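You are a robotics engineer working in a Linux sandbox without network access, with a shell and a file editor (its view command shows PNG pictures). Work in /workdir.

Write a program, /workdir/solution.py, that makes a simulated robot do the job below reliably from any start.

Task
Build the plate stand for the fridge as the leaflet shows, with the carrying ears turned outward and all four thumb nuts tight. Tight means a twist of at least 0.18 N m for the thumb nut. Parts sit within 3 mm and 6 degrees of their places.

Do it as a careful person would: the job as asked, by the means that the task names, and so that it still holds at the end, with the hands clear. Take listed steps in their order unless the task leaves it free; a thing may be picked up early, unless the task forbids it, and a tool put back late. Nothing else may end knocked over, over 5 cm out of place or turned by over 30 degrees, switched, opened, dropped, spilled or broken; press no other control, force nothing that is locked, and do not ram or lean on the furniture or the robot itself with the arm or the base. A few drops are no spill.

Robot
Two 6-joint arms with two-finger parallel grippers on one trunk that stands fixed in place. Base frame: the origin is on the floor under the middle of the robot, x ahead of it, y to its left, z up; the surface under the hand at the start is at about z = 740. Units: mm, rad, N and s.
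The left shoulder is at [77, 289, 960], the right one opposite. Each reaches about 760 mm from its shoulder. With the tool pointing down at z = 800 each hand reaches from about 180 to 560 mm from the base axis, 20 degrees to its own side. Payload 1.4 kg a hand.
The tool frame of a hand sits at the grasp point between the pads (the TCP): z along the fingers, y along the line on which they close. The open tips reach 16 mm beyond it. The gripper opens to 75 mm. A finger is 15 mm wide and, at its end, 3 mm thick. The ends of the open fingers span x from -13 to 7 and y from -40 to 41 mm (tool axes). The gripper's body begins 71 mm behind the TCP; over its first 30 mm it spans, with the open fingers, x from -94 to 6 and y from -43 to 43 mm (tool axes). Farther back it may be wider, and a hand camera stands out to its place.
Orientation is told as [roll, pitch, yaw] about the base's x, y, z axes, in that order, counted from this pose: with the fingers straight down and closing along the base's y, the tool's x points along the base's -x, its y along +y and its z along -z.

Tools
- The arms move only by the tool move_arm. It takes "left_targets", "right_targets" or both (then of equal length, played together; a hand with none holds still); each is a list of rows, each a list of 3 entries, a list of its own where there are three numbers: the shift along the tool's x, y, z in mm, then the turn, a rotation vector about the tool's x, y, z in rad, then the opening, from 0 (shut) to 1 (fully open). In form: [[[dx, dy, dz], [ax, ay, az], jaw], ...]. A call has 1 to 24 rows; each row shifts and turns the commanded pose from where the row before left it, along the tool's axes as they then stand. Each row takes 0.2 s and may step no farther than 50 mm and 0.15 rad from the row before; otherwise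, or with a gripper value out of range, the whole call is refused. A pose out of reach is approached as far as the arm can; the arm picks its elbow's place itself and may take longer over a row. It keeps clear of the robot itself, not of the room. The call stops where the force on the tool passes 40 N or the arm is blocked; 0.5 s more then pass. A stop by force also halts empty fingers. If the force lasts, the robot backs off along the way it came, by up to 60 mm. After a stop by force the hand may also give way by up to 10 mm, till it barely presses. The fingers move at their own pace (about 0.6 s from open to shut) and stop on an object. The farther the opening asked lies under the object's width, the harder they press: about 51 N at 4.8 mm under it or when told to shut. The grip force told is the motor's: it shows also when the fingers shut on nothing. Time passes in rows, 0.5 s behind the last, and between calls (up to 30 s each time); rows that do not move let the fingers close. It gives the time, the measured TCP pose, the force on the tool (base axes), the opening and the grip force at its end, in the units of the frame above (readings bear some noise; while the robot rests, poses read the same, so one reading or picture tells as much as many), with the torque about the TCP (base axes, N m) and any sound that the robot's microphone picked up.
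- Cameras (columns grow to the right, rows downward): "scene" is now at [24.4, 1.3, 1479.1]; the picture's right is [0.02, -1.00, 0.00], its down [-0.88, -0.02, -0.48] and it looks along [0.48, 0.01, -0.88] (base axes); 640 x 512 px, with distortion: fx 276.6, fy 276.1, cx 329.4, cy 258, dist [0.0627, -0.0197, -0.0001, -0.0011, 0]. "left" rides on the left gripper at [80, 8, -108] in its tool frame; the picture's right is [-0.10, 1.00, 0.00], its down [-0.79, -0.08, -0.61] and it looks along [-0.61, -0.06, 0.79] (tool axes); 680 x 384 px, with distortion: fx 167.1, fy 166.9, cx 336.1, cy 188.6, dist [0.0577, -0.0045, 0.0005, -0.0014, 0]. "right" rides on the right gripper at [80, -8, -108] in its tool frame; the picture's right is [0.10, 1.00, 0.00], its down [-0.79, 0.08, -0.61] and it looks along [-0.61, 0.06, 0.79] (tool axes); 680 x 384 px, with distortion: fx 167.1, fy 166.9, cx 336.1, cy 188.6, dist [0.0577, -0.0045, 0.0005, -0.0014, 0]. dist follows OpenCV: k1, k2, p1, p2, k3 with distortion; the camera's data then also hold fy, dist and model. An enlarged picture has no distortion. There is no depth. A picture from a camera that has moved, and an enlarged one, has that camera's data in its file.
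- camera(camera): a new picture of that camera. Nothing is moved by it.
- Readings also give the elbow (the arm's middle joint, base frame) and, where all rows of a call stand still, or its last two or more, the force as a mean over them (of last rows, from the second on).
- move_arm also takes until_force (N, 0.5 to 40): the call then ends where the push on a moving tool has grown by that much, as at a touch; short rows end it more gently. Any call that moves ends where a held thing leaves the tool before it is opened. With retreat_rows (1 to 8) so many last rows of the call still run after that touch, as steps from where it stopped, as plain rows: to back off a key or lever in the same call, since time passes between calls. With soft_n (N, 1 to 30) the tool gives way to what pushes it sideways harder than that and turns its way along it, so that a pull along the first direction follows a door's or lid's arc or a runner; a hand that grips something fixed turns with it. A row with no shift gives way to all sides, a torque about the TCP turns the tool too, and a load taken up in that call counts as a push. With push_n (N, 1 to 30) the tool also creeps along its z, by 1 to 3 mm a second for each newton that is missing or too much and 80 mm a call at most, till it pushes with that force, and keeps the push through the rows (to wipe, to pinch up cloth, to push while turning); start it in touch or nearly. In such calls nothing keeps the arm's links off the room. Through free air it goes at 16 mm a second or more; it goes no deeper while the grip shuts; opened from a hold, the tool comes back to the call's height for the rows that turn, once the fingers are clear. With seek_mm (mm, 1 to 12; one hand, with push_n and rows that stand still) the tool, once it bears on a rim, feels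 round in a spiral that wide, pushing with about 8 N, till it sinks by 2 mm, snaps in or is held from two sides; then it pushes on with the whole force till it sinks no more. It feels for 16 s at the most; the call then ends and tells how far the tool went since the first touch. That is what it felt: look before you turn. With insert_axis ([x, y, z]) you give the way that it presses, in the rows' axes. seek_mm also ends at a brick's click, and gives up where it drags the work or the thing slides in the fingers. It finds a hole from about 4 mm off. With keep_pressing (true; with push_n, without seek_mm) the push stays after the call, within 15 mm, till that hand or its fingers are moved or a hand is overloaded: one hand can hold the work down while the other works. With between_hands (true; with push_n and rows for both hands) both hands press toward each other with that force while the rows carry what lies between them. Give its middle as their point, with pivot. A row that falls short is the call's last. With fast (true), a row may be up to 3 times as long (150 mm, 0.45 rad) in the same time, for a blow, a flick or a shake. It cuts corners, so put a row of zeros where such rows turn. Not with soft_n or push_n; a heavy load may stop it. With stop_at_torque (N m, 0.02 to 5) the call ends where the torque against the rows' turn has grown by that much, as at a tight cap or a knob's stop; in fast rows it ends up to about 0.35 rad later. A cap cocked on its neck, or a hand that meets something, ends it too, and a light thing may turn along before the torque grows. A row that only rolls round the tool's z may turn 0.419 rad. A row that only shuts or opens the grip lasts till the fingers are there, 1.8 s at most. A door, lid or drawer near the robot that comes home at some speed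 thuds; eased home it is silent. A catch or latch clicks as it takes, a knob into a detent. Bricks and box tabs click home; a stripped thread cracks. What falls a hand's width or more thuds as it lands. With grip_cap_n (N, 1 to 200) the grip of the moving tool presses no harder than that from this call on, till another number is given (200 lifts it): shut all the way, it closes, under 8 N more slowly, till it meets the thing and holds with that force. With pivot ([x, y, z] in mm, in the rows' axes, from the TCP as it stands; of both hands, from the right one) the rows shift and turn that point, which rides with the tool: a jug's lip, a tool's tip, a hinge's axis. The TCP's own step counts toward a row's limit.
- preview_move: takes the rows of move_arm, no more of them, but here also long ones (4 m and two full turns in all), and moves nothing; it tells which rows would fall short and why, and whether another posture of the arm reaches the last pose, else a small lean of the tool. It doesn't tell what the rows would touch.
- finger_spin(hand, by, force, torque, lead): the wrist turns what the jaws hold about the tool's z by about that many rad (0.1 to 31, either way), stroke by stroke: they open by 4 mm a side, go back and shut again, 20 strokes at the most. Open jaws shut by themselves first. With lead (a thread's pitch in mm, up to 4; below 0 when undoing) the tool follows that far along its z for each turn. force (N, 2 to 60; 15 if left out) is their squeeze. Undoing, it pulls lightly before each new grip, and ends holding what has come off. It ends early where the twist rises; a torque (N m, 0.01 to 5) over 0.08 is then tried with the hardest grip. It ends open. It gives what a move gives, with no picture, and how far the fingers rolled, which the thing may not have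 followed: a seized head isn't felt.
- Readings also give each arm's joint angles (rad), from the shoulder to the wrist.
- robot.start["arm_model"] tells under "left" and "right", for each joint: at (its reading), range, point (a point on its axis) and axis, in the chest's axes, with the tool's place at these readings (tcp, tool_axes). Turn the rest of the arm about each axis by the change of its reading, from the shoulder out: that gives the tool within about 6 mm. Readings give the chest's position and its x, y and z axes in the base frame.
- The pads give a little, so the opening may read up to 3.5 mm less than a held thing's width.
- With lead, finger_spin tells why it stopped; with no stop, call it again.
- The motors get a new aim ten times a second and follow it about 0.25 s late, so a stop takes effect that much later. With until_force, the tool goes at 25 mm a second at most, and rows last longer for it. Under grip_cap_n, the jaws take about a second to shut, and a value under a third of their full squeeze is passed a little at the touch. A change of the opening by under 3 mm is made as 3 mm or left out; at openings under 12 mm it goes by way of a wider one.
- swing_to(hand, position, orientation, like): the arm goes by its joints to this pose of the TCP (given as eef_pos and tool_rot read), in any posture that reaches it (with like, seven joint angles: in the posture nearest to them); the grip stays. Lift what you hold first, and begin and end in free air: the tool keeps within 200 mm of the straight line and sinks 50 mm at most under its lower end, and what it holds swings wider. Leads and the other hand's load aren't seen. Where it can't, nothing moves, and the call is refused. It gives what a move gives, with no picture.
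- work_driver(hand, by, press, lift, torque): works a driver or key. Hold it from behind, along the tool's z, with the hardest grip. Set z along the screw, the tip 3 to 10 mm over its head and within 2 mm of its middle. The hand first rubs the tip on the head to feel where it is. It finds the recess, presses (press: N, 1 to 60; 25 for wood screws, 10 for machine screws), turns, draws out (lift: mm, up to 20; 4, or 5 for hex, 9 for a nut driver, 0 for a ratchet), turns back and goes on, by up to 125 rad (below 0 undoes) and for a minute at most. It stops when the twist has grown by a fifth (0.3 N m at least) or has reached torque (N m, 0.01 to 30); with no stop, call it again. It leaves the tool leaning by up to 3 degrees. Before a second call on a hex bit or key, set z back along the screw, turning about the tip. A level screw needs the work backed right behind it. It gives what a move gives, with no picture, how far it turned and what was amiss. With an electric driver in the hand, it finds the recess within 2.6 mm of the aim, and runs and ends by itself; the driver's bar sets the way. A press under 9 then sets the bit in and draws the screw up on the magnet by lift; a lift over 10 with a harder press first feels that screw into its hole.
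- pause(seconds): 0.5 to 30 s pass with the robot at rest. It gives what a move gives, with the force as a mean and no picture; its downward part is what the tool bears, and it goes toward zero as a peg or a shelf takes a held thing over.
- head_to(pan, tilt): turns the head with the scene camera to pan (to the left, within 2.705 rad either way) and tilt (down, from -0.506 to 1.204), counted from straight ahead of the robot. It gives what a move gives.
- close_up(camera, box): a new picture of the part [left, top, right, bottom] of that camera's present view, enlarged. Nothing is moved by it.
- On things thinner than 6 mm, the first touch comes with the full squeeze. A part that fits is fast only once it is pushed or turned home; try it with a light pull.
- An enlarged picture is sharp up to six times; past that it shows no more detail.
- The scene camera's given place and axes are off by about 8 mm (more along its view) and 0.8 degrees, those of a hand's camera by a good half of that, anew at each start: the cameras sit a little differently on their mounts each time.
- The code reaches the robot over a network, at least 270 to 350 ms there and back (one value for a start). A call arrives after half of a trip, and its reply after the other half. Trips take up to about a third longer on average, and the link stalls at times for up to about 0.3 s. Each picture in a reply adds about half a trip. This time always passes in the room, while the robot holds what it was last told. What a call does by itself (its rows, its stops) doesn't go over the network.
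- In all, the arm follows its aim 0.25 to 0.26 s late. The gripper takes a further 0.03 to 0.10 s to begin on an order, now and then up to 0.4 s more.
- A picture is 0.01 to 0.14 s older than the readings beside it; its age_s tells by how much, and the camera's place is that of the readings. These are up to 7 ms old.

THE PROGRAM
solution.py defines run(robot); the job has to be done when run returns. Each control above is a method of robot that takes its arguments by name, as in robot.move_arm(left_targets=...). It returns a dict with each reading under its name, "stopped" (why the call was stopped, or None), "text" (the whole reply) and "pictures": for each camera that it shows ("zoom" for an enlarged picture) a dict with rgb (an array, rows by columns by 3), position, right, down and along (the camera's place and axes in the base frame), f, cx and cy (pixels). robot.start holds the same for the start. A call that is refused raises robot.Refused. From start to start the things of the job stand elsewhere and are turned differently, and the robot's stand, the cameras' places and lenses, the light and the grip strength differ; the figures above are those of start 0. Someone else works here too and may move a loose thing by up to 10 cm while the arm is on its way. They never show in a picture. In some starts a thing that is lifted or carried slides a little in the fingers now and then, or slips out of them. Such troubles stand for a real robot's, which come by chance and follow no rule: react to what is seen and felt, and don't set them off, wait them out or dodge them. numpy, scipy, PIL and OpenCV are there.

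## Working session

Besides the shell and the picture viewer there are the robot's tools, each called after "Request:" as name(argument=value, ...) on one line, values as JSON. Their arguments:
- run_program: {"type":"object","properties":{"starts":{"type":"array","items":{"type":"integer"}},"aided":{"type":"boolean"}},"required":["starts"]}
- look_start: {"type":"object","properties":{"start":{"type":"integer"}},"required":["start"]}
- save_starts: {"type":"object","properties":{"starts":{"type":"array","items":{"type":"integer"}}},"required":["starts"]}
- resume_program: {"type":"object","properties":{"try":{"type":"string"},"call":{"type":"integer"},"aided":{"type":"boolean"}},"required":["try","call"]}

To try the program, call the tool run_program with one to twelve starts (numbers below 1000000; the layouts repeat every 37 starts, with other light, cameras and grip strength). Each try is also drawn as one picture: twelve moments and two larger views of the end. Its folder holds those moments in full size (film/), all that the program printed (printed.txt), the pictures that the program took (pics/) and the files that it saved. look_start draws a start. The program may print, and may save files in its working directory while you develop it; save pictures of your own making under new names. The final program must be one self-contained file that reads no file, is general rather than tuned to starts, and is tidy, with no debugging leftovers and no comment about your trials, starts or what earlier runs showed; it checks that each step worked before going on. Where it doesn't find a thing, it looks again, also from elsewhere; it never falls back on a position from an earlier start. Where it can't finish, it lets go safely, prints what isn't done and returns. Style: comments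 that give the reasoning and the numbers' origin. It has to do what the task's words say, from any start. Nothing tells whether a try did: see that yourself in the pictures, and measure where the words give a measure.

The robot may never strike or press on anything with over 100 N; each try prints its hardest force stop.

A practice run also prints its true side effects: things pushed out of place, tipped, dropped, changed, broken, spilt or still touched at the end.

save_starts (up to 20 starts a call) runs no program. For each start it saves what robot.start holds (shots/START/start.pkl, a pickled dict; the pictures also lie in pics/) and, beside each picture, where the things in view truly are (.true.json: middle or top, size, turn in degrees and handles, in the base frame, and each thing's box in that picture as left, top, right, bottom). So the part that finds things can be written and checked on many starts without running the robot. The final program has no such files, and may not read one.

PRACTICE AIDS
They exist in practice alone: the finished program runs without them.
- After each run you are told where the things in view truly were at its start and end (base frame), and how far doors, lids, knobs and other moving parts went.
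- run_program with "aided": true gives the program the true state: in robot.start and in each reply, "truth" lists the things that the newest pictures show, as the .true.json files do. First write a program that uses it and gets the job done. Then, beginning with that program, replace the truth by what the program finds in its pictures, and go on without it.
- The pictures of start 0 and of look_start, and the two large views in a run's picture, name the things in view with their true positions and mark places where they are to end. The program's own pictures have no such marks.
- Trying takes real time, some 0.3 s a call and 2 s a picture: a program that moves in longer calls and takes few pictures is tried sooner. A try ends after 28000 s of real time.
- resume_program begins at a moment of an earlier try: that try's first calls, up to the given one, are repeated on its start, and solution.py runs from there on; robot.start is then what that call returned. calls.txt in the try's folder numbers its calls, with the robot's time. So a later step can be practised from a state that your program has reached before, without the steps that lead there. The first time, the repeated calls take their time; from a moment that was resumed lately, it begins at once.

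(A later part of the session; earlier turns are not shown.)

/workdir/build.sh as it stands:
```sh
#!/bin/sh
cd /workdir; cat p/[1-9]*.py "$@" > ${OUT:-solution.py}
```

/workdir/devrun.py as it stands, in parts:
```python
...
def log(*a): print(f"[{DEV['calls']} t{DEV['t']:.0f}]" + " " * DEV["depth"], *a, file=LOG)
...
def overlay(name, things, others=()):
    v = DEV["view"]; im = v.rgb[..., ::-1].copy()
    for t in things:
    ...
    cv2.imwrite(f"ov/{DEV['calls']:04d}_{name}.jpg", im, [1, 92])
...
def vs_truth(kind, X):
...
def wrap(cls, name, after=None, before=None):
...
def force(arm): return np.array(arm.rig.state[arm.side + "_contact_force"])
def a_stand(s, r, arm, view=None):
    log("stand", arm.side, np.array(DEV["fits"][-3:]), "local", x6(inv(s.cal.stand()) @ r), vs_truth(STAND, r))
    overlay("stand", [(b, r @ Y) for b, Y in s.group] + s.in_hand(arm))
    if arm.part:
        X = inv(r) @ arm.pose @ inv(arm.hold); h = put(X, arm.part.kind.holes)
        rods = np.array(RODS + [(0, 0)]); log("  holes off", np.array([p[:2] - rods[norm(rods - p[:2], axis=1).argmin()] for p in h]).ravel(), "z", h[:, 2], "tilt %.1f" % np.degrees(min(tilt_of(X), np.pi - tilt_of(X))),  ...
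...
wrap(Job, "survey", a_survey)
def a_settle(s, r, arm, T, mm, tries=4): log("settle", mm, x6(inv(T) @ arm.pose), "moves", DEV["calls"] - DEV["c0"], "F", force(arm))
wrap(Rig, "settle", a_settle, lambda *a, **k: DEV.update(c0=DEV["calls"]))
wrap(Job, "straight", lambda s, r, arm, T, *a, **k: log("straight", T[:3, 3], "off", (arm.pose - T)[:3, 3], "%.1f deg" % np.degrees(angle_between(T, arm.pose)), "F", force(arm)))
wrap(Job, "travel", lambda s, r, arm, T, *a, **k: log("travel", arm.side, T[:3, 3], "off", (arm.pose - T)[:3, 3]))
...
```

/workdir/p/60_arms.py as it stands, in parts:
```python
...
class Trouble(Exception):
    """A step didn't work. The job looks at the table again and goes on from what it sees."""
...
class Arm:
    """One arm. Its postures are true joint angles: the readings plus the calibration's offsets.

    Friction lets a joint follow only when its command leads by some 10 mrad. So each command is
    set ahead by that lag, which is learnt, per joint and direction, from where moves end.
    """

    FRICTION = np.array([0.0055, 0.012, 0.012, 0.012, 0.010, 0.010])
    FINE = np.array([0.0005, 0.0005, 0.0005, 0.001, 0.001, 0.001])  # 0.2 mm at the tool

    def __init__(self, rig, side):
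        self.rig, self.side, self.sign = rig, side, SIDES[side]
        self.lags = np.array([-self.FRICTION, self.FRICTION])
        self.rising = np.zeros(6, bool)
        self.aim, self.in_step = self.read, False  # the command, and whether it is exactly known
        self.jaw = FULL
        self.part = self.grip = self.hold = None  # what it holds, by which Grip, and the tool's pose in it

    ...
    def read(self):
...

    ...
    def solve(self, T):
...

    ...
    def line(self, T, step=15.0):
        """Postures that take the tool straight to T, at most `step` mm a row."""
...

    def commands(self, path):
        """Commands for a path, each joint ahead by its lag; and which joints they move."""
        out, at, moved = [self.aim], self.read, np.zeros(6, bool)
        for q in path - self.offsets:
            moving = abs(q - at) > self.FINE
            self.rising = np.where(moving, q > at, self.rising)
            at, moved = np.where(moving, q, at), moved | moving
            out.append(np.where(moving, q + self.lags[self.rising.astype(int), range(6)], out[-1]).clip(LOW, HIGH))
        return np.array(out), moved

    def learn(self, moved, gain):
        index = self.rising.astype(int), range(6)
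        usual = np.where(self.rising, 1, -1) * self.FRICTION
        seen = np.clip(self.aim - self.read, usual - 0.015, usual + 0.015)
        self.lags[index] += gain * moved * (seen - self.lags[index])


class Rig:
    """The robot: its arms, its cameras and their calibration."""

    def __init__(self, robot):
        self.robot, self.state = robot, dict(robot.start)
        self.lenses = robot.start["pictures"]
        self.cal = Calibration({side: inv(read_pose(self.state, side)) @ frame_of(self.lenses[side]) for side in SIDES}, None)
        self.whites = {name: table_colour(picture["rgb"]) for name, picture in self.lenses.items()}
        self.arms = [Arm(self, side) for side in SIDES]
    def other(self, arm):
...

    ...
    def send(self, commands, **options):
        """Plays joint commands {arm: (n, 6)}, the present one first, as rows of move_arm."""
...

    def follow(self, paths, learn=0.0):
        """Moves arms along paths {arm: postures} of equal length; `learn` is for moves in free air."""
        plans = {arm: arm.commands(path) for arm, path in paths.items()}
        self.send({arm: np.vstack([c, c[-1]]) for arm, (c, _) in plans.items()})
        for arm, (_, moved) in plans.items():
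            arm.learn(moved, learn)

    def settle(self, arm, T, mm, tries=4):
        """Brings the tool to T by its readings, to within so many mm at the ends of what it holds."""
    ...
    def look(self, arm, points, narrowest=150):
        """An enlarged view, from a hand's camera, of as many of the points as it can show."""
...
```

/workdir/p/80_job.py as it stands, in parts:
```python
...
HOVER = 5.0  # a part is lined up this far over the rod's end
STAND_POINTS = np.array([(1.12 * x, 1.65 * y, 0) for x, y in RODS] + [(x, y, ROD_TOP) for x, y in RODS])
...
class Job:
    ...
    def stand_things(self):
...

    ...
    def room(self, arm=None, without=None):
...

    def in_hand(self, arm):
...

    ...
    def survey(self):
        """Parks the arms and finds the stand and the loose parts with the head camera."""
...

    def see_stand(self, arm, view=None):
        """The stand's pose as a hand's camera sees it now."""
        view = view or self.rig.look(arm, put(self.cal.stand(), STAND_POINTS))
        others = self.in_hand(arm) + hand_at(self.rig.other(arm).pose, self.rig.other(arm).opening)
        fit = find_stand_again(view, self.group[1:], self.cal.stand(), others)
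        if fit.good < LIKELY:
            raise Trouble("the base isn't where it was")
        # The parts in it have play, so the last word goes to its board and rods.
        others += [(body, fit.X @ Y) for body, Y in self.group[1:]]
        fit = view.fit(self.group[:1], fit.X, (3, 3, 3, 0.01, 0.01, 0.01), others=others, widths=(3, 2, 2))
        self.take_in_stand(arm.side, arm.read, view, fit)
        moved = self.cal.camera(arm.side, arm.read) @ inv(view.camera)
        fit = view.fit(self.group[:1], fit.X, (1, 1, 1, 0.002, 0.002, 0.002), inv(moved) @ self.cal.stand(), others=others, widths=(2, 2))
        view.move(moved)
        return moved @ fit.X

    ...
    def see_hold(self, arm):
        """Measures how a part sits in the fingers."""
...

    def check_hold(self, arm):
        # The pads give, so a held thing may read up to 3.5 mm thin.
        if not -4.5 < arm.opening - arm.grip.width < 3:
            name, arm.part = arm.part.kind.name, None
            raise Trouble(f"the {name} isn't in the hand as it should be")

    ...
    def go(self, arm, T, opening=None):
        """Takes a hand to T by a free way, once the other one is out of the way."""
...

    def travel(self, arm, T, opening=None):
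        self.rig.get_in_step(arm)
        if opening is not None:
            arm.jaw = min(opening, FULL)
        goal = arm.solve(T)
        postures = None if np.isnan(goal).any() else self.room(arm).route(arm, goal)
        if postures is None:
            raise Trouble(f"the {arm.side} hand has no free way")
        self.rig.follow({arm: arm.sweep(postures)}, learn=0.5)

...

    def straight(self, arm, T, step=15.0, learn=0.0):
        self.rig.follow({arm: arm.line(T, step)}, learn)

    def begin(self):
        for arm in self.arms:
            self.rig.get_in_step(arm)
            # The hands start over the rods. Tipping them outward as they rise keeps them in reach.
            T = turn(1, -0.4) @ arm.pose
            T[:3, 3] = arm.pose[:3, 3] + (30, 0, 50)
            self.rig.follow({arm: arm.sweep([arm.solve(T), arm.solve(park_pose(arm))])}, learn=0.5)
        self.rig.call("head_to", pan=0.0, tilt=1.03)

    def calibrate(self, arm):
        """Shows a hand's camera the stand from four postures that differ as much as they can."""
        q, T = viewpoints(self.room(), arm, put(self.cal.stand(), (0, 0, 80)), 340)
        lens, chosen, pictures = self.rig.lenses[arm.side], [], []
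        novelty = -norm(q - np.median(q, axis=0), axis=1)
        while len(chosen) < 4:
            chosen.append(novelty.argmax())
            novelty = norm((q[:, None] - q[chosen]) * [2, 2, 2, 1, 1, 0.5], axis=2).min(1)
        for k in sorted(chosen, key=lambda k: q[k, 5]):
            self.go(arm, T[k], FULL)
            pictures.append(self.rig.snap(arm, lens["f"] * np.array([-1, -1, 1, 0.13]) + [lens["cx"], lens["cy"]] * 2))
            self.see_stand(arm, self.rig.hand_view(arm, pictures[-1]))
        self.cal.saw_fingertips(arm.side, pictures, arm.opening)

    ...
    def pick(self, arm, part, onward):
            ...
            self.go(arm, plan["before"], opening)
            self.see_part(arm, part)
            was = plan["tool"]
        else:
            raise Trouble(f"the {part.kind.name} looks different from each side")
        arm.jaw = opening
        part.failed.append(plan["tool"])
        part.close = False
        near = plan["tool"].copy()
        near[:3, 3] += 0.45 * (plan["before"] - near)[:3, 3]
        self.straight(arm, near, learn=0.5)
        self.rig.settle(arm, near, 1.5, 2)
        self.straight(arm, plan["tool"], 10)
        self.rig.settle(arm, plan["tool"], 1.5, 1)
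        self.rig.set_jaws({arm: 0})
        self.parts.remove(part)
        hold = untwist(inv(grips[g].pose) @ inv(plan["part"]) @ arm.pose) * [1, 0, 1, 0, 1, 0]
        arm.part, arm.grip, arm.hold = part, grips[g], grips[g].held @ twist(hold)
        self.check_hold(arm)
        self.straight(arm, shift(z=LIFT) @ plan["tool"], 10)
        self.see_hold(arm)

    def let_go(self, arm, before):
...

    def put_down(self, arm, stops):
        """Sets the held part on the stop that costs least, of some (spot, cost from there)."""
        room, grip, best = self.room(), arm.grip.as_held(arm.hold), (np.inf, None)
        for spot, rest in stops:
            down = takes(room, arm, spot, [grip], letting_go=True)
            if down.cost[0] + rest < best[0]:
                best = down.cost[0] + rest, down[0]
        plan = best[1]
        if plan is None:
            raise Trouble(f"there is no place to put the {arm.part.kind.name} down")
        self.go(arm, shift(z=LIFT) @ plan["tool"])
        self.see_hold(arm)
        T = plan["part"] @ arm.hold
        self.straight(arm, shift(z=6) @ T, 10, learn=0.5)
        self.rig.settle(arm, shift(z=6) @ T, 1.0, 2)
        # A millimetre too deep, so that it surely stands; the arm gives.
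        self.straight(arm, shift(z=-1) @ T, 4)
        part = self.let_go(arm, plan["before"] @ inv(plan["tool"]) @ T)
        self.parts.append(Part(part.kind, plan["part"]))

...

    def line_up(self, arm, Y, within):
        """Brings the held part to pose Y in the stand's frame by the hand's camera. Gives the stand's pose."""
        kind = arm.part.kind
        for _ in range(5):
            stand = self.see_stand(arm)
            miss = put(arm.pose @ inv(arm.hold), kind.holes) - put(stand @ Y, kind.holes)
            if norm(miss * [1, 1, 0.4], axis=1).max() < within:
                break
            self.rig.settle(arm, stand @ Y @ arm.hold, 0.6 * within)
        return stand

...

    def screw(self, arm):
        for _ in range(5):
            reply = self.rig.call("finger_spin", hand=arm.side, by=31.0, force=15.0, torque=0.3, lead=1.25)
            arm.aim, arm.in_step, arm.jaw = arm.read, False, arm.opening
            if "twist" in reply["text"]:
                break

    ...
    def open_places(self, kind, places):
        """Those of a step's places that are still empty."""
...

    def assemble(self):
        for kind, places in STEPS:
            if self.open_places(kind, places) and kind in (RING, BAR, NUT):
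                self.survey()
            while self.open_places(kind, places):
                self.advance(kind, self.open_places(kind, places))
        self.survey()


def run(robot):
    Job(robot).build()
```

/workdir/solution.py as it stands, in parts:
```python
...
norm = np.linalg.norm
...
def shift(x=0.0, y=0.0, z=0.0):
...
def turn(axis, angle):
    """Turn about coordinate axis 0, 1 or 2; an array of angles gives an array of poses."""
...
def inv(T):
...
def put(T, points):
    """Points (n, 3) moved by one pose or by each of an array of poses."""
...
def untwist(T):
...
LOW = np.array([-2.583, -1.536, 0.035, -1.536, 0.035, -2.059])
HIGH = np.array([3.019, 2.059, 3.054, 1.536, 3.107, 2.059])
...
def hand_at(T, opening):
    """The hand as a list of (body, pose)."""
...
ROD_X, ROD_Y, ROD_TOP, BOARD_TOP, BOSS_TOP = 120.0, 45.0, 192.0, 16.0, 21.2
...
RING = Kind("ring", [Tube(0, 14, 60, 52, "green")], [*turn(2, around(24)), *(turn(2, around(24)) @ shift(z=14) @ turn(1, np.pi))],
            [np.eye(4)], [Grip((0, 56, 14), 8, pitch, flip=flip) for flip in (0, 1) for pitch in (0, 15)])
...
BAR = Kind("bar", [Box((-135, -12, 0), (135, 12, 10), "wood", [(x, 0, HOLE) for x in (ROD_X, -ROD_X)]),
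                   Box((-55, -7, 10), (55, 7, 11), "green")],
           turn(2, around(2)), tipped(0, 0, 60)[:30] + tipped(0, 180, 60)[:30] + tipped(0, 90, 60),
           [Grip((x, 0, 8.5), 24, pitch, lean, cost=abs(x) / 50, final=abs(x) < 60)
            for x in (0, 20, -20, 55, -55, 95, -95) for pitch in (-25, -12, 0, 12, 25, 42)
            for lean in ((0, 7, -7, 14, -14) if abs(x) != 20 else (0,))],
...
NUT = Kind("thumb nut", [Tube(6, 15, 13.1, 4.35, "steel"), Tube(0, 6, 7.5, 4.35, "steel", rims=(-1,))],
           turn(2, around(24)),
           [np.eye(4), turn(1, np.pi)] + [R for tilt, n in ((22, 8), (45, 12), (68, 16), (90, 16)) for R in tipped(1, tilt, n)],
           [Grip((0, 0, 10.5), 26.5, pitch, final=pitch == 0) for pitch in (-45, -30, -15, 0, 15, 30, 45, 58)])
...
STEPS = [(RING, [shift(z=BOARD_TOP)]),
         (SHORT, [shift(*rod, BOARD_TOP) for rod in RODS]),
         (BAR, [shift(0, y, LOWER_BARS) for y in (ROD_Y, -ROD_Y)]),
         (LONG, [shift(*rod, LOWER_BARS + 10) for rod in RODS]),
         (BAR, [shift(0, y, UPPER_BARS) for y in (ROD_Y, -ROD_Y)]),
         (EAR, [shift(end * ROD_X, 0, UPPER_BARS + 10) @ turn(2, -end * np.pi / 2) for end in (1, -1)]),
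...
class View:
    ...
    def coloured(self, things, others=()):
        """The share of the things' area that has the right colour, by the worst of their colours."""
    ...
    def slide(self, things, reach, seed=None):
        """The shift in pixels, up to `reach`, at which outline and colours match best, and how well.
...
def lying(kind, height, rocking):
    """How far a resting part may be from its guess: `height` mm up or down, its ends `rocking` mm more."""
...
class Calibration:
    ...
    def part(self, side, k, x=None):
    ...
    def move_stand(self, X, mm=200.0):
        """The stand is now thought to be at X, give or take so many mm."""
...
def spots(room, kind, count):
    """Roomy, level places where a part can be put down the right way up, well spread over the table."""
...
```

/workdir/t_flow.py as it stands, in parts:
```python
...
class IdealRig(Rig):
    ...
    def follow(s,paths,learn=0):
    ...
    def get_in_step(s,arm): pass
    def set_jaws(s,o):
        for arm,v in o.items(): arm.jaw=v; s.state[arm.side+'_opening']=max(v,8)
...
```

```bash
cd /workdir; python - <<'E'
s=open('p/60_arms.py').read()
s=s.replace('''    Friction lets a joint follow only when its command leads by some 10 mrad. So each command is
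    set ahead by that lag, which is learnt, per joint and direction, from where moves end.
    """
''','''    Friction lets a joint follow only when its command leads by some 10 mrad, and its weight makes
    it sag. So each command is set ahead by both, as learnt from where moves end. Since the joints
    stick and slip, the tool still ends about a millimetre off.
    """
''')
s=s.replace('''        self.lags = np.array([-self.FRICTION, self.FRICTION])
        self.rising = np.zeros(6, bool)
''','''        self.friction, self.sag, self.way = self.FRICTION.copy(), np.zeros(6), np.ones(6)
''')
i=s.index('    def commands(self, path):'); j=s.index('class Rig:')
s=s[:i]+'''    def commands(self, path):
        """Commands for a path, each joint ahead by its lag; and which joints end it in a good slide."""
        out, at, run = [self.aim], self.read, np.zeros(6)
        for q in path - self.offsets:
            moving = abs(q - at) > self.FINE
            way = np.where(moving, np.sign(q - at), self.way)
            run = run * (way == self.way) + moving * abs(q - at)
            at, self.way = np.where(moving, q, at), way
            out.append(np.where(moving, q + self.sag + way * self.friction, out[-1]).clip(LOW, HIGH))
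        return np.array(out), run > 0.01

    def learn(self, sliding):
        surprise = sliding * np.clip(self.aim - self.read - self.sag - self.way * self.friction, -0.008, 0.008)
        self.sag += 0.35 * surprise
        self.friction += 0.08 * self.way * surprise


'''+s[j:]
i=s.index('    def follow(self'); j=s.index('    def set_jaws')
s=s[:i]+'''    def follow(self, paths, free=False):
        """Moves arms along paths {arm: postures} of equal length; `free` says that they end in free air."""
        plans = {arm: arm.commands(path) for arm, path in paths.items()}
        self.send({arm: np.vstack([c, c[-1]]) for arm, (c, _) in plans.items()})
        for arm, (_, sliding) in plans.items():
            arm.learn(sliding & free)

'''+s[j:]
open('p/60_arms.py','w').write(s)

s=open('p/80_job.py').read()
s=s.replace('learn=0.5','free=True').replace('learn=0.0','free=False').replace('{arm: arm.line(T, step)}, learn)','{arm: arm.line(T, step)}, free)')
s=s.replace("sorted(chosen, key=lambda k: q[k, 5])","sorted(chosen, key=lambda k: T[k, 2, 2])")
s=s.replace("""            self.straight(arm, stand @ hold, free=True)
            self.rig.settle(arm, stand @ hold, 1.0)
""","""            self.approach(arm, stand @ hold)
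""")
s=s.replace("""        near = plan["tool"].copy()
        near[:3, 3] += 0.45 * (plan["before"] - near)[:3, 3]
        self.straight(arm, near, free=True)
        self.rig.settle(arm, near, 1.5, 2)
        self.straight(arm, plan["tool"], 10)
        self.rig.settle(arm, plan["tool"], 1.5, 1)
""","""        self.approach(arm, plan["tool"])
""")
s=s.replace("""        self.rig.settle(arm, shift(z=6) @ T, 1.0, 2)
""","")
s=s.replace("""    def begin(self):""","""    def approach(self, arm, T):
        \"\"\"Goes straight to T in two moves; the first shows how the joints lag on this way.\"\"\"
        near = T.copy()
        near[:3, 3] += 0.45 * (arm.pose - T)[:3, 3]
        self.straight(arm, near, free=True)
        self.straight(arm, T, 10)

    def begin(self):""")
i=s.index('    def line_up(self'); j=s.index('    def screw(self')
s=s[:i]+'''    def feel_down(self, arm, X, radius):
        """Lowers the held part to X and circles there, so that its holes find the rods if it bears on them."""
        swing = radius / ROD_X * (len(arm.part.kind.holes) > 1)
        poses = [shift(z=2) @ X]
        for k, size in enumerate(np.interp(range(15), (0, 4, 11, 14), (0.3, 1, 1, 0))):
            aside = radius * size * np.array([np.cos(k), np.sin(k)])
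            poses.append(shift(*aside) @ X @ turn(2, 0.7 * swing * size * np.sin(1.5 * k)))
        path = arm.solve(np.array(poses) @ arm.hold)
        if np.isnan(path).any():
            raise Trouble(f"the {arm.side} hand's way is out of reach")
        self.rig.follow({arm: path})

    def seat(self, arm, plan):
        """Lines the held part up over its rods, lowers it and lets go."""
        kind, planned = arm.part.kind, self.cal.stand()
        Y = inv(planned) @ plan["part"]
        top = BOSS_TOP if kind is RING else ROD_TOP
        entry = top - Y[2, 3]
        self.go(arm, shift(z=plan["clear"]) @ plan["part"] @ arm.hold)
        self.see_hold(arm)
        stand = self.see_stand(arm)
        if norm(put(stand, STAND_POINTS) - put(planned, STAND_POINTS), axis=1).max() > 12:
            raise Trouble("the base has been moved")

        def over(height):
            return stand @ shift(z=height) @ Y @ arm.hold

        for radius in (1.2, 2.0, 3.0, 2.0, 3.0):
            self.straight(arm, over(entry + HOVER), 12, free=True)
            stand = self.see_stand(arm)
            # The arm gives about 1 mm for each newton, so 3.5 mm too deep is a light touch.
            self.feel_down(arm, stand @ shift(z=entry - 3.5) @ Y, radius)
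            if kind is NUT:
                break
            self.straight(arm, over(max(entry - 10, -2)), 4)
            self.cal.move_stand(self.cal.stand(), 1)
            self.see_hold(arm)
            stand = self.see_stand(arm)
            if put(inv(stand) @ arm.pose @ inv(arm.hold), kind.holes)[:, 2].max() < top - (2.5 if kind is RING else 4.5):
                break
            self.straight(arm, over(entry + HOVER + 8), 8)
            self.see_hold(arm)
        else:
            self.straight(arm, over(plan["clear"]))
            raise Trouble(f"the {kind.name} doesn't go on")
        if kind is NUT:
            self.screw(arm)
            before = shift(z=40) @ arm.pose
        else:
            self.straight(arm, over(plan["drop"]), 10)
            before = plan["before"] @ inv(plan["tool"]) @ over(plan["drop"])
        self.let_go(arm, before)
        self.check_seated(arm, kind, Y)

    def check_seated(self, arm, kind, Y):
        """Counts a part as built in once a hand's camera shows it in its place."""
        X = self.cal.stand() @ Y
        self.cal.move_stand(self.cal.stand(), 1)
        X = self.see_stand(arm, also=[(kind.body, X)]) @ Y
        view = self.rig.look(arm, put(X, kind.corners), 130)
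        fit = view.fit([(kind.body, np.eye(4))], X, lying(kind, 3, 1), others=self.stand_things(), widths=(8, 6, 4, 3, 2, 2))
        self.seated.append((kind, Y))
        return fit.good, view.coloured([(kind.body, fit.X)], self.stand_things()[:-1]), untwist(inv(X) @ fit.X), fit.count

'''+s[j:]
s=s.replace('def see_stand(self, arm, view=None):','def see_stand(self, arm, view=None, also=()):')
s=s.replace("others = self.in_hand(arm) + hand_at(self.rig.other(arm).pose, self.rig.other(arm).opening)","others = [*also, *self.in_hand(arm), *hand_at(self.rig.other(arm).pose, self.rig.other(arm).opening)]")
i=s.index('    def assemble(self):'); j=s.index('def run(robot)')
s=s[:i]+'''    def recover(self):
        """After a step has gone wrong: empties the hands and looks at the table anew."""
        for arm in self.arms:
            if arm.part and not self.holds(arm):
                arm.part = None
            if arm.part:
                self.put_down(arm, [(spot, 0.0) for spot in spots(self.room(), arm.part.kind, 20)])
            elif arm.jaw == 0:
                self.rig.set_jaws({arm: arm.opening + 10})
        self.survey()

    def persist(self, step, *arguments):
        """Does a step, anew after each trouble."""
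        for attempt in range(6):
            try:
                if attempt:
                    self.recover()
                return step(*arguments)
            except Trouble as trouble:
                last = trouble
        raise last

    def assemble(self):
        for kind, places in STEPS:
            if self.open_places(kind, places) and kind in (RING, BAR, NUT):
                self.persist(self.survey)
            while self.open_places(kind, places):
                self.persist(self.advance, kind, self.open_places(kind, places))
        self.survey()


'''+s[j:]
s=s.replace('''    def check_hold(self, arm):
        # The pads give, so a held thing may read up to 3.5 mm thin.
        if not -4.5 < arm.opening - arm.grip.width < 3:
''','''    def holds(self, arm):
        # The pads give, so a held thing may read up to 3.5 mm thin.
        return -4.5 < arm.opening - arm.grip.width < 3

    def check_hold(self, arm):
        if not self.holds(arm):
''')
open('p/80_job.py','w').write(s)

s=open('devrun.py').read()
s=s.replace('def a_stand(s, r, arm, view=None):','def a_stand(s, r, arm, view=None, also=()):')
i=s.index('def a_settle'); j=s.index('wrap(Job, "straight"')
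s=s[:i]+'''def a_feel(s, r, arm, X, radius): log("feel", radius, "off", (put(arm.pose @ inv(arm.hold), arm.part.kind.holes) - put(X, arm.part.kind.holes)).ravel(), "F", force(arm))
wrap(Job, "feel_down", a_feel)
def a_seated(s, r, arm, kind, Y): log("SEATED", kind.name, r, vs_truth(kind, s.cal.stand() @ Y)); overlay("seated", s.stand_things())
wrap(Job, "check_seated", a_seated)
'''+s[j:]
open('devrun.py','w').write(s)
E
./build.sh devrun.py; python -c "import ast;ast.parse(open('solution.py').read())"; cat t_flow.py
```

```text
# the planner alone, with an ideal robot and ideal eyes
exec(open('/workdir/t_plan.py').read().split("if __name__")[0])
class IdealRig(Rig):
    def __init__(s):
        st=pickle.load(open('shots/0/start.pkl','rb')); s.state=dict(st); s.lenses=st['pictures']; s.rows=0
        s.cal=Calibration({side: inv(read_pose(st, side)) @ frame_of(st['pictures'][side]) for side in SIDES}, None)
        s.arms=[Arm(s,side) for side in SIDES]
    def setq(s,arm,q):
        T=forward(arm.sign,q); s.state[arm.side+'_eef_pos']=T[:3,3]; s.state[arm.side+'_tool_rot']=Rotation.from_matrix((T@DOWN)[:3,:3]).as_euler('xyz'); s.state[arm.side+'_joint angles']=np.insert(q,2,0); arm.aim=q
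    def follow(s,paths,learn=0):
        for arm,p in paths.items():
            assert np.isfinite(p).all(); s.setq(arm,p[-1]); s.rows+=len(p)+5
    def get_in_step(s,arm): pass
    def set_jaws(s,o):
        for arm,v in o.items(): arm.jaw=v; s.state[arm.side+'_opening']=max(v,8)
    def call(s,*a,**k): return {'text':'twist'}
class IdealJob(Job):
    def __init__(s,n):
        s.rig=IdealRig(); s.cal,s.arms=s.rig.cal,s.rig.arms; B,s.parts,s.chart=load(n); s.cal.move_stand(B); s.seated=[]; s.ghosts=[]; s.txt=''
    def survey(s):
        for a in s.arms: s.park(a)
    def see_stand(s,arm,view=None): return s.cal.stand()
    def see_part(s,*a): pass
    def see_hold(s,*a): pass
    def check_hold(s,*a): pass
    def calibrate(s,arm): s.txt+=' vp%d'%len(viewpoints(s.room(),arm,put(s.cal.stand(),(0,0,80)),340)[0])
    def pick(s,arm,part,onward):
        X=part.X; super().pick(arm,part,onward); s.txt+=' %s%s%d'%(part.kind.name[:2],arm.side[0].upper(),np.degrees(tilt_of(arm.hold@DOWN)))+('l' if angle_between(arm.grip.pose,arm.grip.held)>.01 else '')+('x%d'%put(arm.hold,(0,0,9))[0] if part.kind is BAR else '')
    def put_down(s,*a): super().put_down(*a); s.txt+='>(%d,%d,%d)'%tuple(s.parts[-1].X[:3,3])
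    def seat(s,arm,plan): super().seat(arm,plan); s.txt+='v%d'%plan['drop'] if plan['drop'] else ''
for n in map(int,sys.argv[1:]):
    j=IdealJob(n); t0=time.time(); j.begin()
    for a in j.arms: j.calibrate(a)
    for kind,places in STEPS:
        places=list(places)
        for _ in range(12):
            places=j.open_places(kind,places)
            if not places: break
            try: j.advance(kind,places)
            except Trouble as t:
                j.txt+=f' !!{t} {[(p.centre.round(),int(np.degrees(tilt_of(p.X)))) for p in j.parts if p.kind is kind]}'.replace('array',''); j.seated+=[(kind,Y) for Y in places]; j.parts=[p for p in j.parts if p.kind is not kind or kind is BAR]
                for a in j.arms: a.part=None; a.jaw=30; j.rig.setq(a,a.solve(park_pose(a)))
                break
    print(n,'t%d rows%d'%(time.time()-t0,j.rig.rows),j.txt,flush=True)
```

Request:
run_program(starts=[0,3,5,10], aided=true)

```text
start 0: the program ran to its end; ended at 540 s after 203 calls; force stops 0; side effects: none; picture: runs/012_start0/film.png
truly, at the start (base frame, mm): plate stand base middle [407.0, -39.0, 836.0], turned -90.0 degrees; plate ring middle [320.0, -292.0, 755.0], turned -95.0 degrees; plate bar middle [404.0, 295.0, 762.0], turned -84.0 degrees; plate bar middle [458.0, 301.0, 762.0], turned -84.0 degrees; plate bar middle [512.0, 306.0, 762.0], turned -84.0 degrees; plate bar middle [635.0, 358.0, 754.0], turned 70.0 degrees; carrying ear middle [302.0, 352.0, 764.0], turned -120.0 degrees; carrying ear middle [309.0, 187.0, 764.0], turned -62.0 degrees; short sleeve middle [610.0, -200.0, 769.0], turned 52.0 degrees; long sleeve middle [535.0, -253.0, 787.0], turned -93.0 degrees; short sleeve middle [521.0, -180.0,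 748.0], turned -5.0 degrees; long sleeve middle [532.0, -307.0, 787.0], turned -93.0 degrees; short sleeve middle [645.0, -364.0, 769.0], turned -12.0 degrees; long sleeve middle [529.0, -361.0, 787.0], turned -93.0 degrees; short sleeve middle [489.0, -418.0, 777.0], turned 34.0 degrees; long sleeve middle [526.0, -415.0, 787.0], turned -93.0 degrees
truly, at the end (base frame, mm): plate stand base middle [307.0, -37.0, 836.0], turned -90.0 degrees; plate ring middle [307.0, -36.0, 765.0], turned -51.0 degrees; plate bar middle [404.0, 295.0, 762.0], turned -84.0 degrees; plate bar middle [458.0, 301.0, 762.0], turned -84.0 degrees; plate bar middle [512.0, 306.0, 762.0], turned -84.0 degrees; plate bar middle [635.0, 358.0, 754.0], turned 70.0 degrees; carrying ear middle [302.0, 352.0, 764.0], turned -120.0 degrees; carrying ear middle [309.0, 187.0, 764.0], turned -62.0 degrees; short sleeve middle [610.0, -200.0, 769.0], turned 52.0 degrees; long sleeve middle [535.0, -253.0, 787.0], turned -93.0 degrees; short sleeve middle [352.0, 84.0, 787.0], turned -26.0 degrees; long sleeve middle [532.0, -307.0, 787.0], turned -93.0 degrees; short sleeve middle [645.0, -364.0, 769.0], turned -12.0 degrees; long sleeve middle [529.0, -361.0, 787.0], turned -93.0 degrees; short sleeve middle [261.0, 83.0, 787.0], turned 77.0 degrees; long sleeve middle [526.0, -415.0, 787.0], turned -93.0 degrees
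, in build
    self.assemble()
    ~~~~~~~~~~~~~^^
  File "solution.py", line 2008, in assemble
    self.persist(self.advance, kind, self.open_places(kind, places))
    ~~~~~~~~~~~~^^^^^^^^^^^^^^^^^^^^^^^^^^^^^^^^^^^^^^^^^^^^^^^^^^^^
  File "solution.py", line 2001, in persist
    raise last
  File "solution.py", line 1998, in persist
    return step(*arguments)
  File "solution.py", line 2059, in g
    try: r = f(s, *a, **k)
             ~^^^^^^^^^^^^
  File "solution.py", line 1886, in advance
    raise Trouble(f"no {kind.name} can be taken")
<run_path>.Trouble: no short sleeve can be taken

start 3: the program ran to its end; ended at 555 s after 243 calls; force stops 0; side effects: none; picture: runs/012_start3/film.png
truly, at the start (base frame, mm): plate stand base middle [437.0, -23.0, 836.0], turned 155.0 degrees; plate ring middle [305.0, -350.0, 755.0], turned -90.0 degrees; plate bar middle [353.0, 266.0, 762.0], turned -90.0 degrees; plate bar middle [407.0, 266.0, 762.0], turned -90.0 degrees; plate bar middle [611.0, 343.0, 746.0], turned 78.0 degrees; plate bar middle [515.0, 266.0, 762.0], turned -90.0 degrees; carrying ear middle [265.0, 348.0, 761.0], turned 3.0 degrees; carrying ear middle [256.0, 248.0, 762.0], turned 107.0 degrees; short sleeve middle [561.0, -185.0, 769.0], turned 65.0 degrees; long sleeve middle [535.0, -249.0, 787.0], turned -90.0 degrees; short sleeve middle [609.0, -294.0, 769.0], turned 133.0 degrees; long sleeve middle [535.0, -303.0, 787.0], turned -90.0 degrees; short sleeve middle [495.0, -396.0, 777.0], turned 121.0 degrees; long sleeve middle [535.0, -357.0, 787.0], turned -90.0 degrees; short sleeve middle [618.0, -386.0, 769.0], turned -101.0 degrees; long sleeve middle [535.0, -411.0, 787.0], turned -90.0 degrees
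truly, at the end (base frame, mm): plate stand base middle [305.0, -60.0, 836.0], turned 95.0 degrees; plate ring middle [306.0, -60.0, 765.0], turned 37.0 degrees; plate bar middle [353.0, 266.0, 762.0], turned -90.0 degrees; plate bar middle [407.0, 266.0, 762.0], turned -90.0 degrees; plate bar middle [611.0, 343.0, 746.0], turned 78.0 degrees; plate bar middle [515.0, 266.0, 762.0], turned -90.0 degrees; carrying ear middle [265.0, 348.0, 761.0], turned 3.0 degrees; carrying ear middle [256.0, 248.0, 762.0], turned 107.0 degrees; short sleeve middle [250.0, 56.0, 787.0], turned -124.0 degrees; long sleeve middle [535.0, -249.0, 787.0], turned -90.0 degrees; short sleeve middle [609.0, -294.0, 769.0], turned 133.0 degrees; long sleeve middle [535.0, -303.0, 787.0], turned -90.0 degrees; short sleeve middle [360.0, -176.0, 787.0], turned 33.0 degrees; long sleeve middle [535.0, -357.0, 787.0], turned -90.0 degrees; short sleeve middle [340.0, 63.0, 787.0], turned -50.0 degrees; long sleeve middle [535.0, -411.0, 787.0], turned -90.0 degrees
, in build
    self.assemble()
    ~~~~~~~~~~~~~^^
  File "solution.py", line 2008, in assemble
    self.persist(self.advance, kind, self.open_places(kind, places))
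    ~~~~~~~~~~~~^^^^^^^^^^^^^^^^^^^^^^^^^^^^^^^^^^^^^^^^^^^^^^^^^^^^
  File "solution.py", line 2001, in persist
    raise last
  File "solution.py", line 1998, in persist
    return step(*arguments)
  File "solution.py", line 2059, in g
    try: r = f(s, *a, **k)
             ~^^^^^^^^^^^^
  File "solution.py", line 1886, in advance
    raise Trouble(f"no {kind.name} can be taken")
<run_path>.Trouble: no short sleeve can be taken

start 5: the program ran to its end; ended at 465 s after 173 calls; force stops 0; side effects: none; picture: runs/012_start5/film.png
truly, at the start (base frame, mm): plate stand base middle [371.0, -28.0, 836.0], turned -6.0 degrees; plate ring middle [258.0, -422.0, 755.0], turned -44.0 degrees; plate bar middle [321.0, 298.0, 762.0], turned -89.0 degrees; plate bar middle [375.0, 299.0, 762.0], turned -89.0 degrees; plate bar middle [429.0, 300.0, 762.0], turned -89.0 degrees; plate bar middle [522.0, 287.0, 746.0], turned -88.0 degrees; carrying ear middle [234.0, 369.0, 764.0], turned -89.0 degrees; carrying ear middle [236.0, 225.0, 764.0], turned -89.0 degrees; short sleeve middle [530.0, -167.0, 769.0], turned 21.0 degrees; long sleeve middle [480.0, -255.0, 787.0], turned -89.0 degrees; short sleeve middle [478.0, -170.0, 769.0], turned 156.0 degrees; long sleeve middle [481.0, -309.0, 787.0], turned -89.0 degrees; short sleeve middle [636.0, -358.0, 769.0], turned 66.0 degrees; long sleeve middle [482.0, -363.0, 787.0], turned -89.0 degrees; short sleeve middle [571.0, -408.0, 769.0], turned 0.0 degrees; long sleeve middle [483.0, -417.0, 787.0], turned -89.0 degrees
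truly, at the end (base frame, mm): plate stand base middle [325.0, -26.0, 836.0], turned -86.0 degrees; plate ring middle [326.0, -25.0, 765.0], turned -139.0 degrees; plate bar middle [321.0, 298.0, 762.0], turned -89.0 degrees; plate bar middle [375.0, 299.0, 762.0], turned -89.0 degrees; plate bar middle [429.0, 300.0, 762.0], turned -89.0 degrees; plate bar middle [522.0, 287.0, 746.0], turned -88.0 degrees; carrying ear middle [234.0, 369.0, 764.0], turned -89.0 degrees; carrying ear middle [236.0, 225.0, 764.0], turned -89.0 degrees; short sleeve middle [257.0, 135.0, 753.0], turned -136.0 degrees; long sleeve middle [480.0, -255.0, 787.0], turned -89.0 degrees; short sleeve middle [289.0, -148.0, 787.0], turned -34.0 degrees; long sleeve middle [481.0, -309.0, 787.0], turned -89.0 degrees; short sleeve middle [636.0, -358.0, 769.0], turned 66.0 degrees; long sleeve middle [482.0, -363.0, 787.0], turned -89.0 degrees; short sleeve middle [569.0, -45.0, 748.0], turned 159.0 degrees; long sleeve middle [483.0, -417.0, 787.0], turned -89.0 degrees
, in build
    self.assemble()
    ~~~~~~~~~~~~~^^
  File "solution.py", line 2008, in assemble
    self.persist(self.advance, kind, self.open_places(kind, places))
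    ~~~~~~~~~~~~^^^^^^^^^^^^^^^^^^^^^^^^^^^^^^^^^^^^^^^^^^^^^^^^^^^^
  File "solution.py", line 2001, in persist
    raise last
  File "solution.py", line 1998, in persist
    return step(*arguments)
  File "solution.py", line 2059, in g
    try: r = f(s, *a, **k)
             ~^^^^^^^^^^^^
  File "solution.py", line 1886, in advance
    raise Trouble(f"no {kind.name} can be taken")
<run_path>.Trouble: no short sleeve can be taken

start 10: the program ran to its end; ended at 369 s after 141 calls; force stops 0; side effects: none; picture: runs/012_start10/film.png
truly, at the start (base frame, mm): plate stand base middle [426.0, -54.0, 836.0], turned 16.0 degrees; plate ring middle [295.0, -389.0, 755.0], turned 86.0 degrees; plate bar middle [378.0, 299.0, 762.0], turned -93.0 degrees; plate bar middle [432.0, 296.0, 762.0], turned -93.0 degrees; plate bar middle [486.0, 294.0, 762.0], turned -93.0 degrees; plate bar middle [566.0, 276.0, 757.0], turned -83.0 degrees; carrying ear middle [296.0, 376.0, 764.0], turned -93.0 degrees; carrying ear middle [288.0, 232.0, 764.0], turned -93.0 degrees; short sleeve middle [665.0, -281.0, 769.0], turned 180.0 degrees; long sleeve middle [535.0, -249.0, 787.0], turned -90.0 degrees; short sleeve middle [571.0, -196.0, 769.0], turned -57.0 degrees; long sleeve middle [535.0, -303.0, 787.0], turned -90.0 degrees; short sleeve middle [672.0, -411.0, 769.0], turned -51.0 degrees; long sleeve middle [535.0, -357.0, 787.0], turned -90.0 degrees; short sleeve middle [498.0, -354.0, 777.0], turned -124.0 degrees; long sleeve middle [535.0, -411.0, 787.0], turned -90.0 degrees
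truly, at the end (base frame, mm): plate stand base middle [305.0, -27.0, 836.0], turned -85.0 degrees; plate ring middle [306.0, -27.0, 765.0], turned -14.0 degrees; plate bar middle [378.0, 299.0, 762.0], turned -93.0 degrees; plate bar middle [432.0, 296.0, 762.0], turned -93.0 degrees; plate bar middle [486.0, 294.0, 762.0], turned -93.0 degrees; plate bar middle [566.0, 276.0, 757.0], turned -83.0 degrees; carrying ear middle [296.0, 376.0, 764.0], turned -93.0 degrees; carrying ear middle [288.0, 232.0, 764.0], turned -93.0 degrees; short sleeve middle [250.0, 89.0, 787.0], turned -44.0 degrees; long sleeve middle [535.0, -249.0, 787.0], turned -90.0 degrees; short sleeve middle [360.0, -143.0, 787.0], turned -36.0 degrees; long sleeve middle [535.0, -303.0, 787.0], turned -90.0 degrees; short sleeve middle [672.0, -411.0, 769.0], turned -51.0 degrees; long sleeve middle [535.0, -357.0, 787.0], turned -90.0 degrees; short sleeve middle [498.0, -354.0, 777.0], turned -124.0 degrees; long sleeve middle [535.0, -411.0, 787.0], turned -90.0 degrees
, in build
    self.assemble()
    ~~~~~~~~~~~~~^^
  File "solution.py", line 2008, in assemble
    self.persist(self.advance, kind, self.open_places(kind, places))
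    ~~~~~~~~~~~~^^^^^^^^^^^^^^^^^^^^^^^^^^^^^^^^^^^^^^^^^^^^^^^^^^^^
  File "solution.py", line 2001, in persist
    raise last
  File "solution.py", line 1998, in persist
    return step(*arguments)
  File "solution.py", line 2059, in g
    try: r = f(s, *a, **k)
             ~^^^^^^^^^^^^
  File "solution.py", line 1886, in advance
    raise Trouble(f"no {kind.name} can be taken")
<run_path>.Trouble: no short sleeve can be taken
```

```bash
cd /workdir; cat > L.sh <<'E'
#!/bin/sh
# compact log: L.sh run_dir [pattern]
grep -E "${2:-PICK|part |hold |feel|holes off|SEATED|TROUBLE|TEXT|REFUSED|RECOVER|PUT_DOWN|SET_ASIDE|HUNT|HAND_OVER|END}" runs/$1/log.txt | sed -E 's/np.float(32|64)//g; s/array//g; s/ +/ /g; s/\[ /[/g' | cut -c1-${W:-190}
E
chmod +x L.sh; ./L.sh 012_start5 | head -70
```

```text
[50 t124] PICK right ring [259.22 -418.47 755.07]
[52 t139] part ring [254.33 -421.01 755.31] moved [-4.89 -2.53 0.24] tilt 2 0.75 err [-3.67 0.99 0.31] tilt 0 dyaw 44.0
[57 t147] hold right 6.7 [0.23 0.42 0.64 0.64 0.37 0.19 0.14 0.28 0.13] vs grip [3.96 -0.3 -0.26 -0.08 -0.61 0.04] err [-1.76 2.9 0.86] tilt 0 dyaw -6.3
[60 t159] hold right 6.7 [0.6 0.13 0.21 0.25 0.19 0.21 0.18 0.3 0.19] vs grip [3.84 -0.23 -0.19 0.09 -0.45 0.04] err [-3.38 4.37 -0.07] tilt 1 dyaw -6.7
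[61 t159] holes off [-1.78 1.29] z [211.59] tilt 0.8 err [-3.37 4.81 -0.12] tilt 1 dyaw -6.6
[63 t165] holes off [-3.49 1.13] z [24.52] tilt 0.6 err [-5.12 6.33 0.2 ] tilt 1 dyaw -6.6
[64 t170] feel 1.2 off [-1.75 1.71 0.19] F [1.7 1.2 -0.7]
[66 t171] hold right 6.7 [0.64 0.19 0.24 0.25 0.26 0.34 0.24 0.32 0.2 ] vs grip [3.9 -0.23 -0.1 0.21 -0.81 0.04] err [-4.16 6.58 0.22] tilt 0 dyaw -6.7
[67 t171] holes off [1.01 -0.42] z [17.38] tilt 0.2 err [-4.13 6.47 0.03] tilt 0 dyaw -6.7
[72 t179] SEATED ring ((0.7340909), (1.0), ([0.69, -0.54, 1.32, 0. , 0. , 0. ]), 440) err [-4.19 4.47 -2. ] tilt 0 dyaw -6.5
[72 t179] PICK right short sleeve [476.4 -163.93 769.18]
[74 t190] part short sleeve [475.75 -165.89 769.11] moved [-0.65 -1.95 -0.07] tilt 1 0.97 err [-2.25 4.11 0.11] tilt 0 dyaw 24.0
[79 t199] hold right 16.8 [0.89] vs grip [1.72 -0.14 0.06 0.23 0.42 0.12] err [-2.91 7.87 0.61] tilt 0 dyaw 39.4
[82 t209] hold right 16.8 [0.99] vs grip [2.51 -0.29 -1.2 0.06 0.3 0.04] err [-2.32 3.85 -3.78] tilt 0 dyaw 38.6
[83 t209] holes off [0.79 -1.85] z [215.31] tilt 0.2 err [-1.82 3.94 -3.27] tilt 0 dyaw 38.6
[85 t213] holes off [0.01 -0.31] z [197.53] tilt 0.5 err [-1.83 3.26 -2.97] tilt 1 dyaw 39.1
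[86 t218] feel 1.2 off [-0.04 0.41 -0.52] F [0.6 -0.6 0.1]
[88 t220] hold right 16.8 [0.96] vs grip [2.27 -0.27 -1.04 0.06 0.33 0.04] err [-1.8 4.62 -2.63] tilt 0 dyaw 38.6
[89 t220] holes off [-0.38 -0.23] z [180.56] tilt 0.3 err [-1.62 4.66 -2.39] tilt 0 dyaw 38.6
[94 t229] SEATED short sleeve ((1.0), 0.0, ([-0.62, -0.17, 0.81, -0. , -0. , 0. ]), 20) err [-2.2 2. -2. ] tilt 0 dyaw 38.4
[94 t229] PICK right short sleeve [566.91 -395.88 777.05]
[96 t242] part short sleeve [572.15 -404.37 770.52] moved [5.24 -8.49 -6.52] tilt 1 0.98 err [1.15 3.63 1.52] tilt 0 dyaw -0.0
[101 t251] hold right 16.2 [0.42 0.24 0.29 0.19 0.37 0.99] vs grip [1.44 -0.28 -4.89 0.1 7.34 0.05] err [-0.22 -0.01 -0.4 ] tilt 1 dyaw -29.1
[103 t256] hold right 16.2 [0.96] vs grip [2.76 -0.38 -7.05 0.07 9. 0.04] err [-1.6 0.73 -6.75] tilt 8 dyaw -28.4
[104 t256] holes off [-3.73 0.94] z [210.76] tilt 1.7 err [-1.58 0.75 -6.65] tilt 8 dyaw -28.4
[106 t259] holes off [0.27 0.95] z [196.05] tilt 0.2 err [-0.73 -0.7 -6.4 ] tilt 9 dyaw -28.4
[107 t264] feel 1.2 off [0.51 1.9 -0.72] F [1.8 -0.6 -0.1]
[109 t266] hold right 16.2 [0.96] vs grip [2.61 -0.37 -6.91 0.11 11.05 0.07] err [-0.04 -1.65 -6.75] tilt 10 dyaw -28.4
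[110 t266] holes off [-1.4 -2.34] z [187.32] tilt 1.6 err [-0.05 -1.57 -6.55] tilt 10 dyaw -28.4
[115 t277] SEATED short sleeve ((0.20503192), (0.0), ([0.65, -1.5 , -0.01, -0.01, 0.01, -0. ]), 44) err [87.28 1.83 -2. ] tilt 0 dyaw 38.5
[115 t277] PICK right short sleeve [528.38 -159.64 769.07]
[118 t293] part short sleeve [528.43 -158.09 770.27] moved [0.05 1.55 1.2 ] tilt 1 0.90 err [-1.57 8.91 1.27] tilt 0 dyaw -21.0
[123 t302] hold right 16.5 [0.41 0.15 0.28 0.13 0.4 0.92] vs grip [-0.91 -0.09 -0.8 0.25 6.99 0.17] err [-2.74 11.45 0.48] tilt 1 dyaw 10.3
[126 t311] hold right 16.5 [0.95] vs grip [-0.25 -0.04 -2.2 -0.03 7.38 0.01] err [-3.61 1.35 -1.17] tilt 6 dyaw 9.6
[127 t311] holes off [-9.16 0.3 ] z [209.49] tilt 1.3 err [-3.63 1.28 -1.57] tilt 6 dyaw 9.6
[129 t316] holes off [-0.27 -0.7 ] z [197.39] tilt 0.1 err [-3.88 1.67 -1.77] tilt 7 dyaw 9.8
[130 t321] feel 1.2 off [-1.82 1.29 2.88] F [1. -0.3 -0.9]
[132 t323] hold right 16.5 [0.95] vs grip [-0.25 -0.04 -2.17 -0.27 7.69 -0.13] err [-2.37 0.47 -2.59] tilt 8 dyaw 10.4
[133 t323] holes off [1.42 1.29] z [189.77] tilt 0.6 err [-2.4 0.46 -2.73] tilt 8 dyaw 10.4
[135 t326] hold right 16.5 [0.95] vs grip [-0.24 -0.04 -2.17 -0.38 7.82 -0.19] err [-1.29 0.48 -2.94] tilt 7 dyaw 10.4
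[137 t328] holes off [-1.24 -0.05] z [195.39] tilt 0.0 err [-3.41 1.1 -1.9 ] tilt 7 dyaw 9.9
[138 t333] feel 2.0 off [1.19 0.54 1.91] F [1.5 0. 0.8]
[140 t335] hold right 16.5 [0.95] vs grip [-0.26 -0.05 -2.15 -0.44 7.89 -0.22] err [-3.81 1.74 -2.76] tilt 8 dyaw 10.6
[141 t335] holes off [2.83 -1.08] z [189.76] tilt 1.0 err [-3.76 1.7 -2.87] tilt 8 dyaw 10.6
[143 t338] hold right 16.5 [0.96] vs grip [-0.31 -0.06 -2.06 -0.46 7.89 -0.23] err [-3.63 1.22 -2.42] tilt 7 dyaw 10.9
[145 t341] holes off [-0.35 0.49] z [196.63] tilt 0.4 err [-3.89 0.77 -3.16] tilt 7 dyaw 10.8
[146 t346] feel 3.0 off [-2.18 3.11 1.36] F [1.7 1. 0.6]
[148 t348] hold right 16.5 [0.96] vs grip [-0.32 -0.07 -2.06 -0.46 7.9 -0.23] err [-1.2 0.1 -3.32] tilt 8 dyaw 10.0
[149 t348] holes off [3.68 2.47] z [184.37] tilt 0.8 err [-1.26 0.11 -3.38] tilt 8 dyaw 10.0
[154 t357] SEATED short sleeve ((0.18725891), (0.0), ([-0.1 , -0.93, 0.08, -0.01, 0.01, 0. ]), 145) err [11.18 -40. 32. ] tilt 82 dyaw -9.5
[154 t357] PICK right short sleeve [637.23 -349.52 769.26]
[157 t370] TROUBLE in see_part the short sleeve isn't where it was [0.93 0.93 0.38 0.18 0.1 ]
[157 t370] RECOVER
[161 t376] TROUBLE in advance no short sleeve can be taken [0.4 0.63 0.57 0.47 0.55 0.71]
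[161 t376] RECOVER
[164 t376] TROUBLE in advance no short sleeve can be taken [0.26 0.23 0.12 0.68 0.31 0.63]
[164 t376] RECOVER
[167 t376] TROUBLE in advance no short sleeve can be taken [0.21 0.29 0.21 0.38 0.32 0.28]
[167 t376] RECOVER
[170 t376] TROUBLE in advance no short sleeve can be taken [0.33 0.27 0.14 0.09 0.44 0.26]
[170 t376] RECOVER
[173 t376] TROUBLE in advance no short sleeve can be taken [0.26 0.66 0.62 0.55 0.53 0.66]
[173 t376] END cpu 168 79 pics
```

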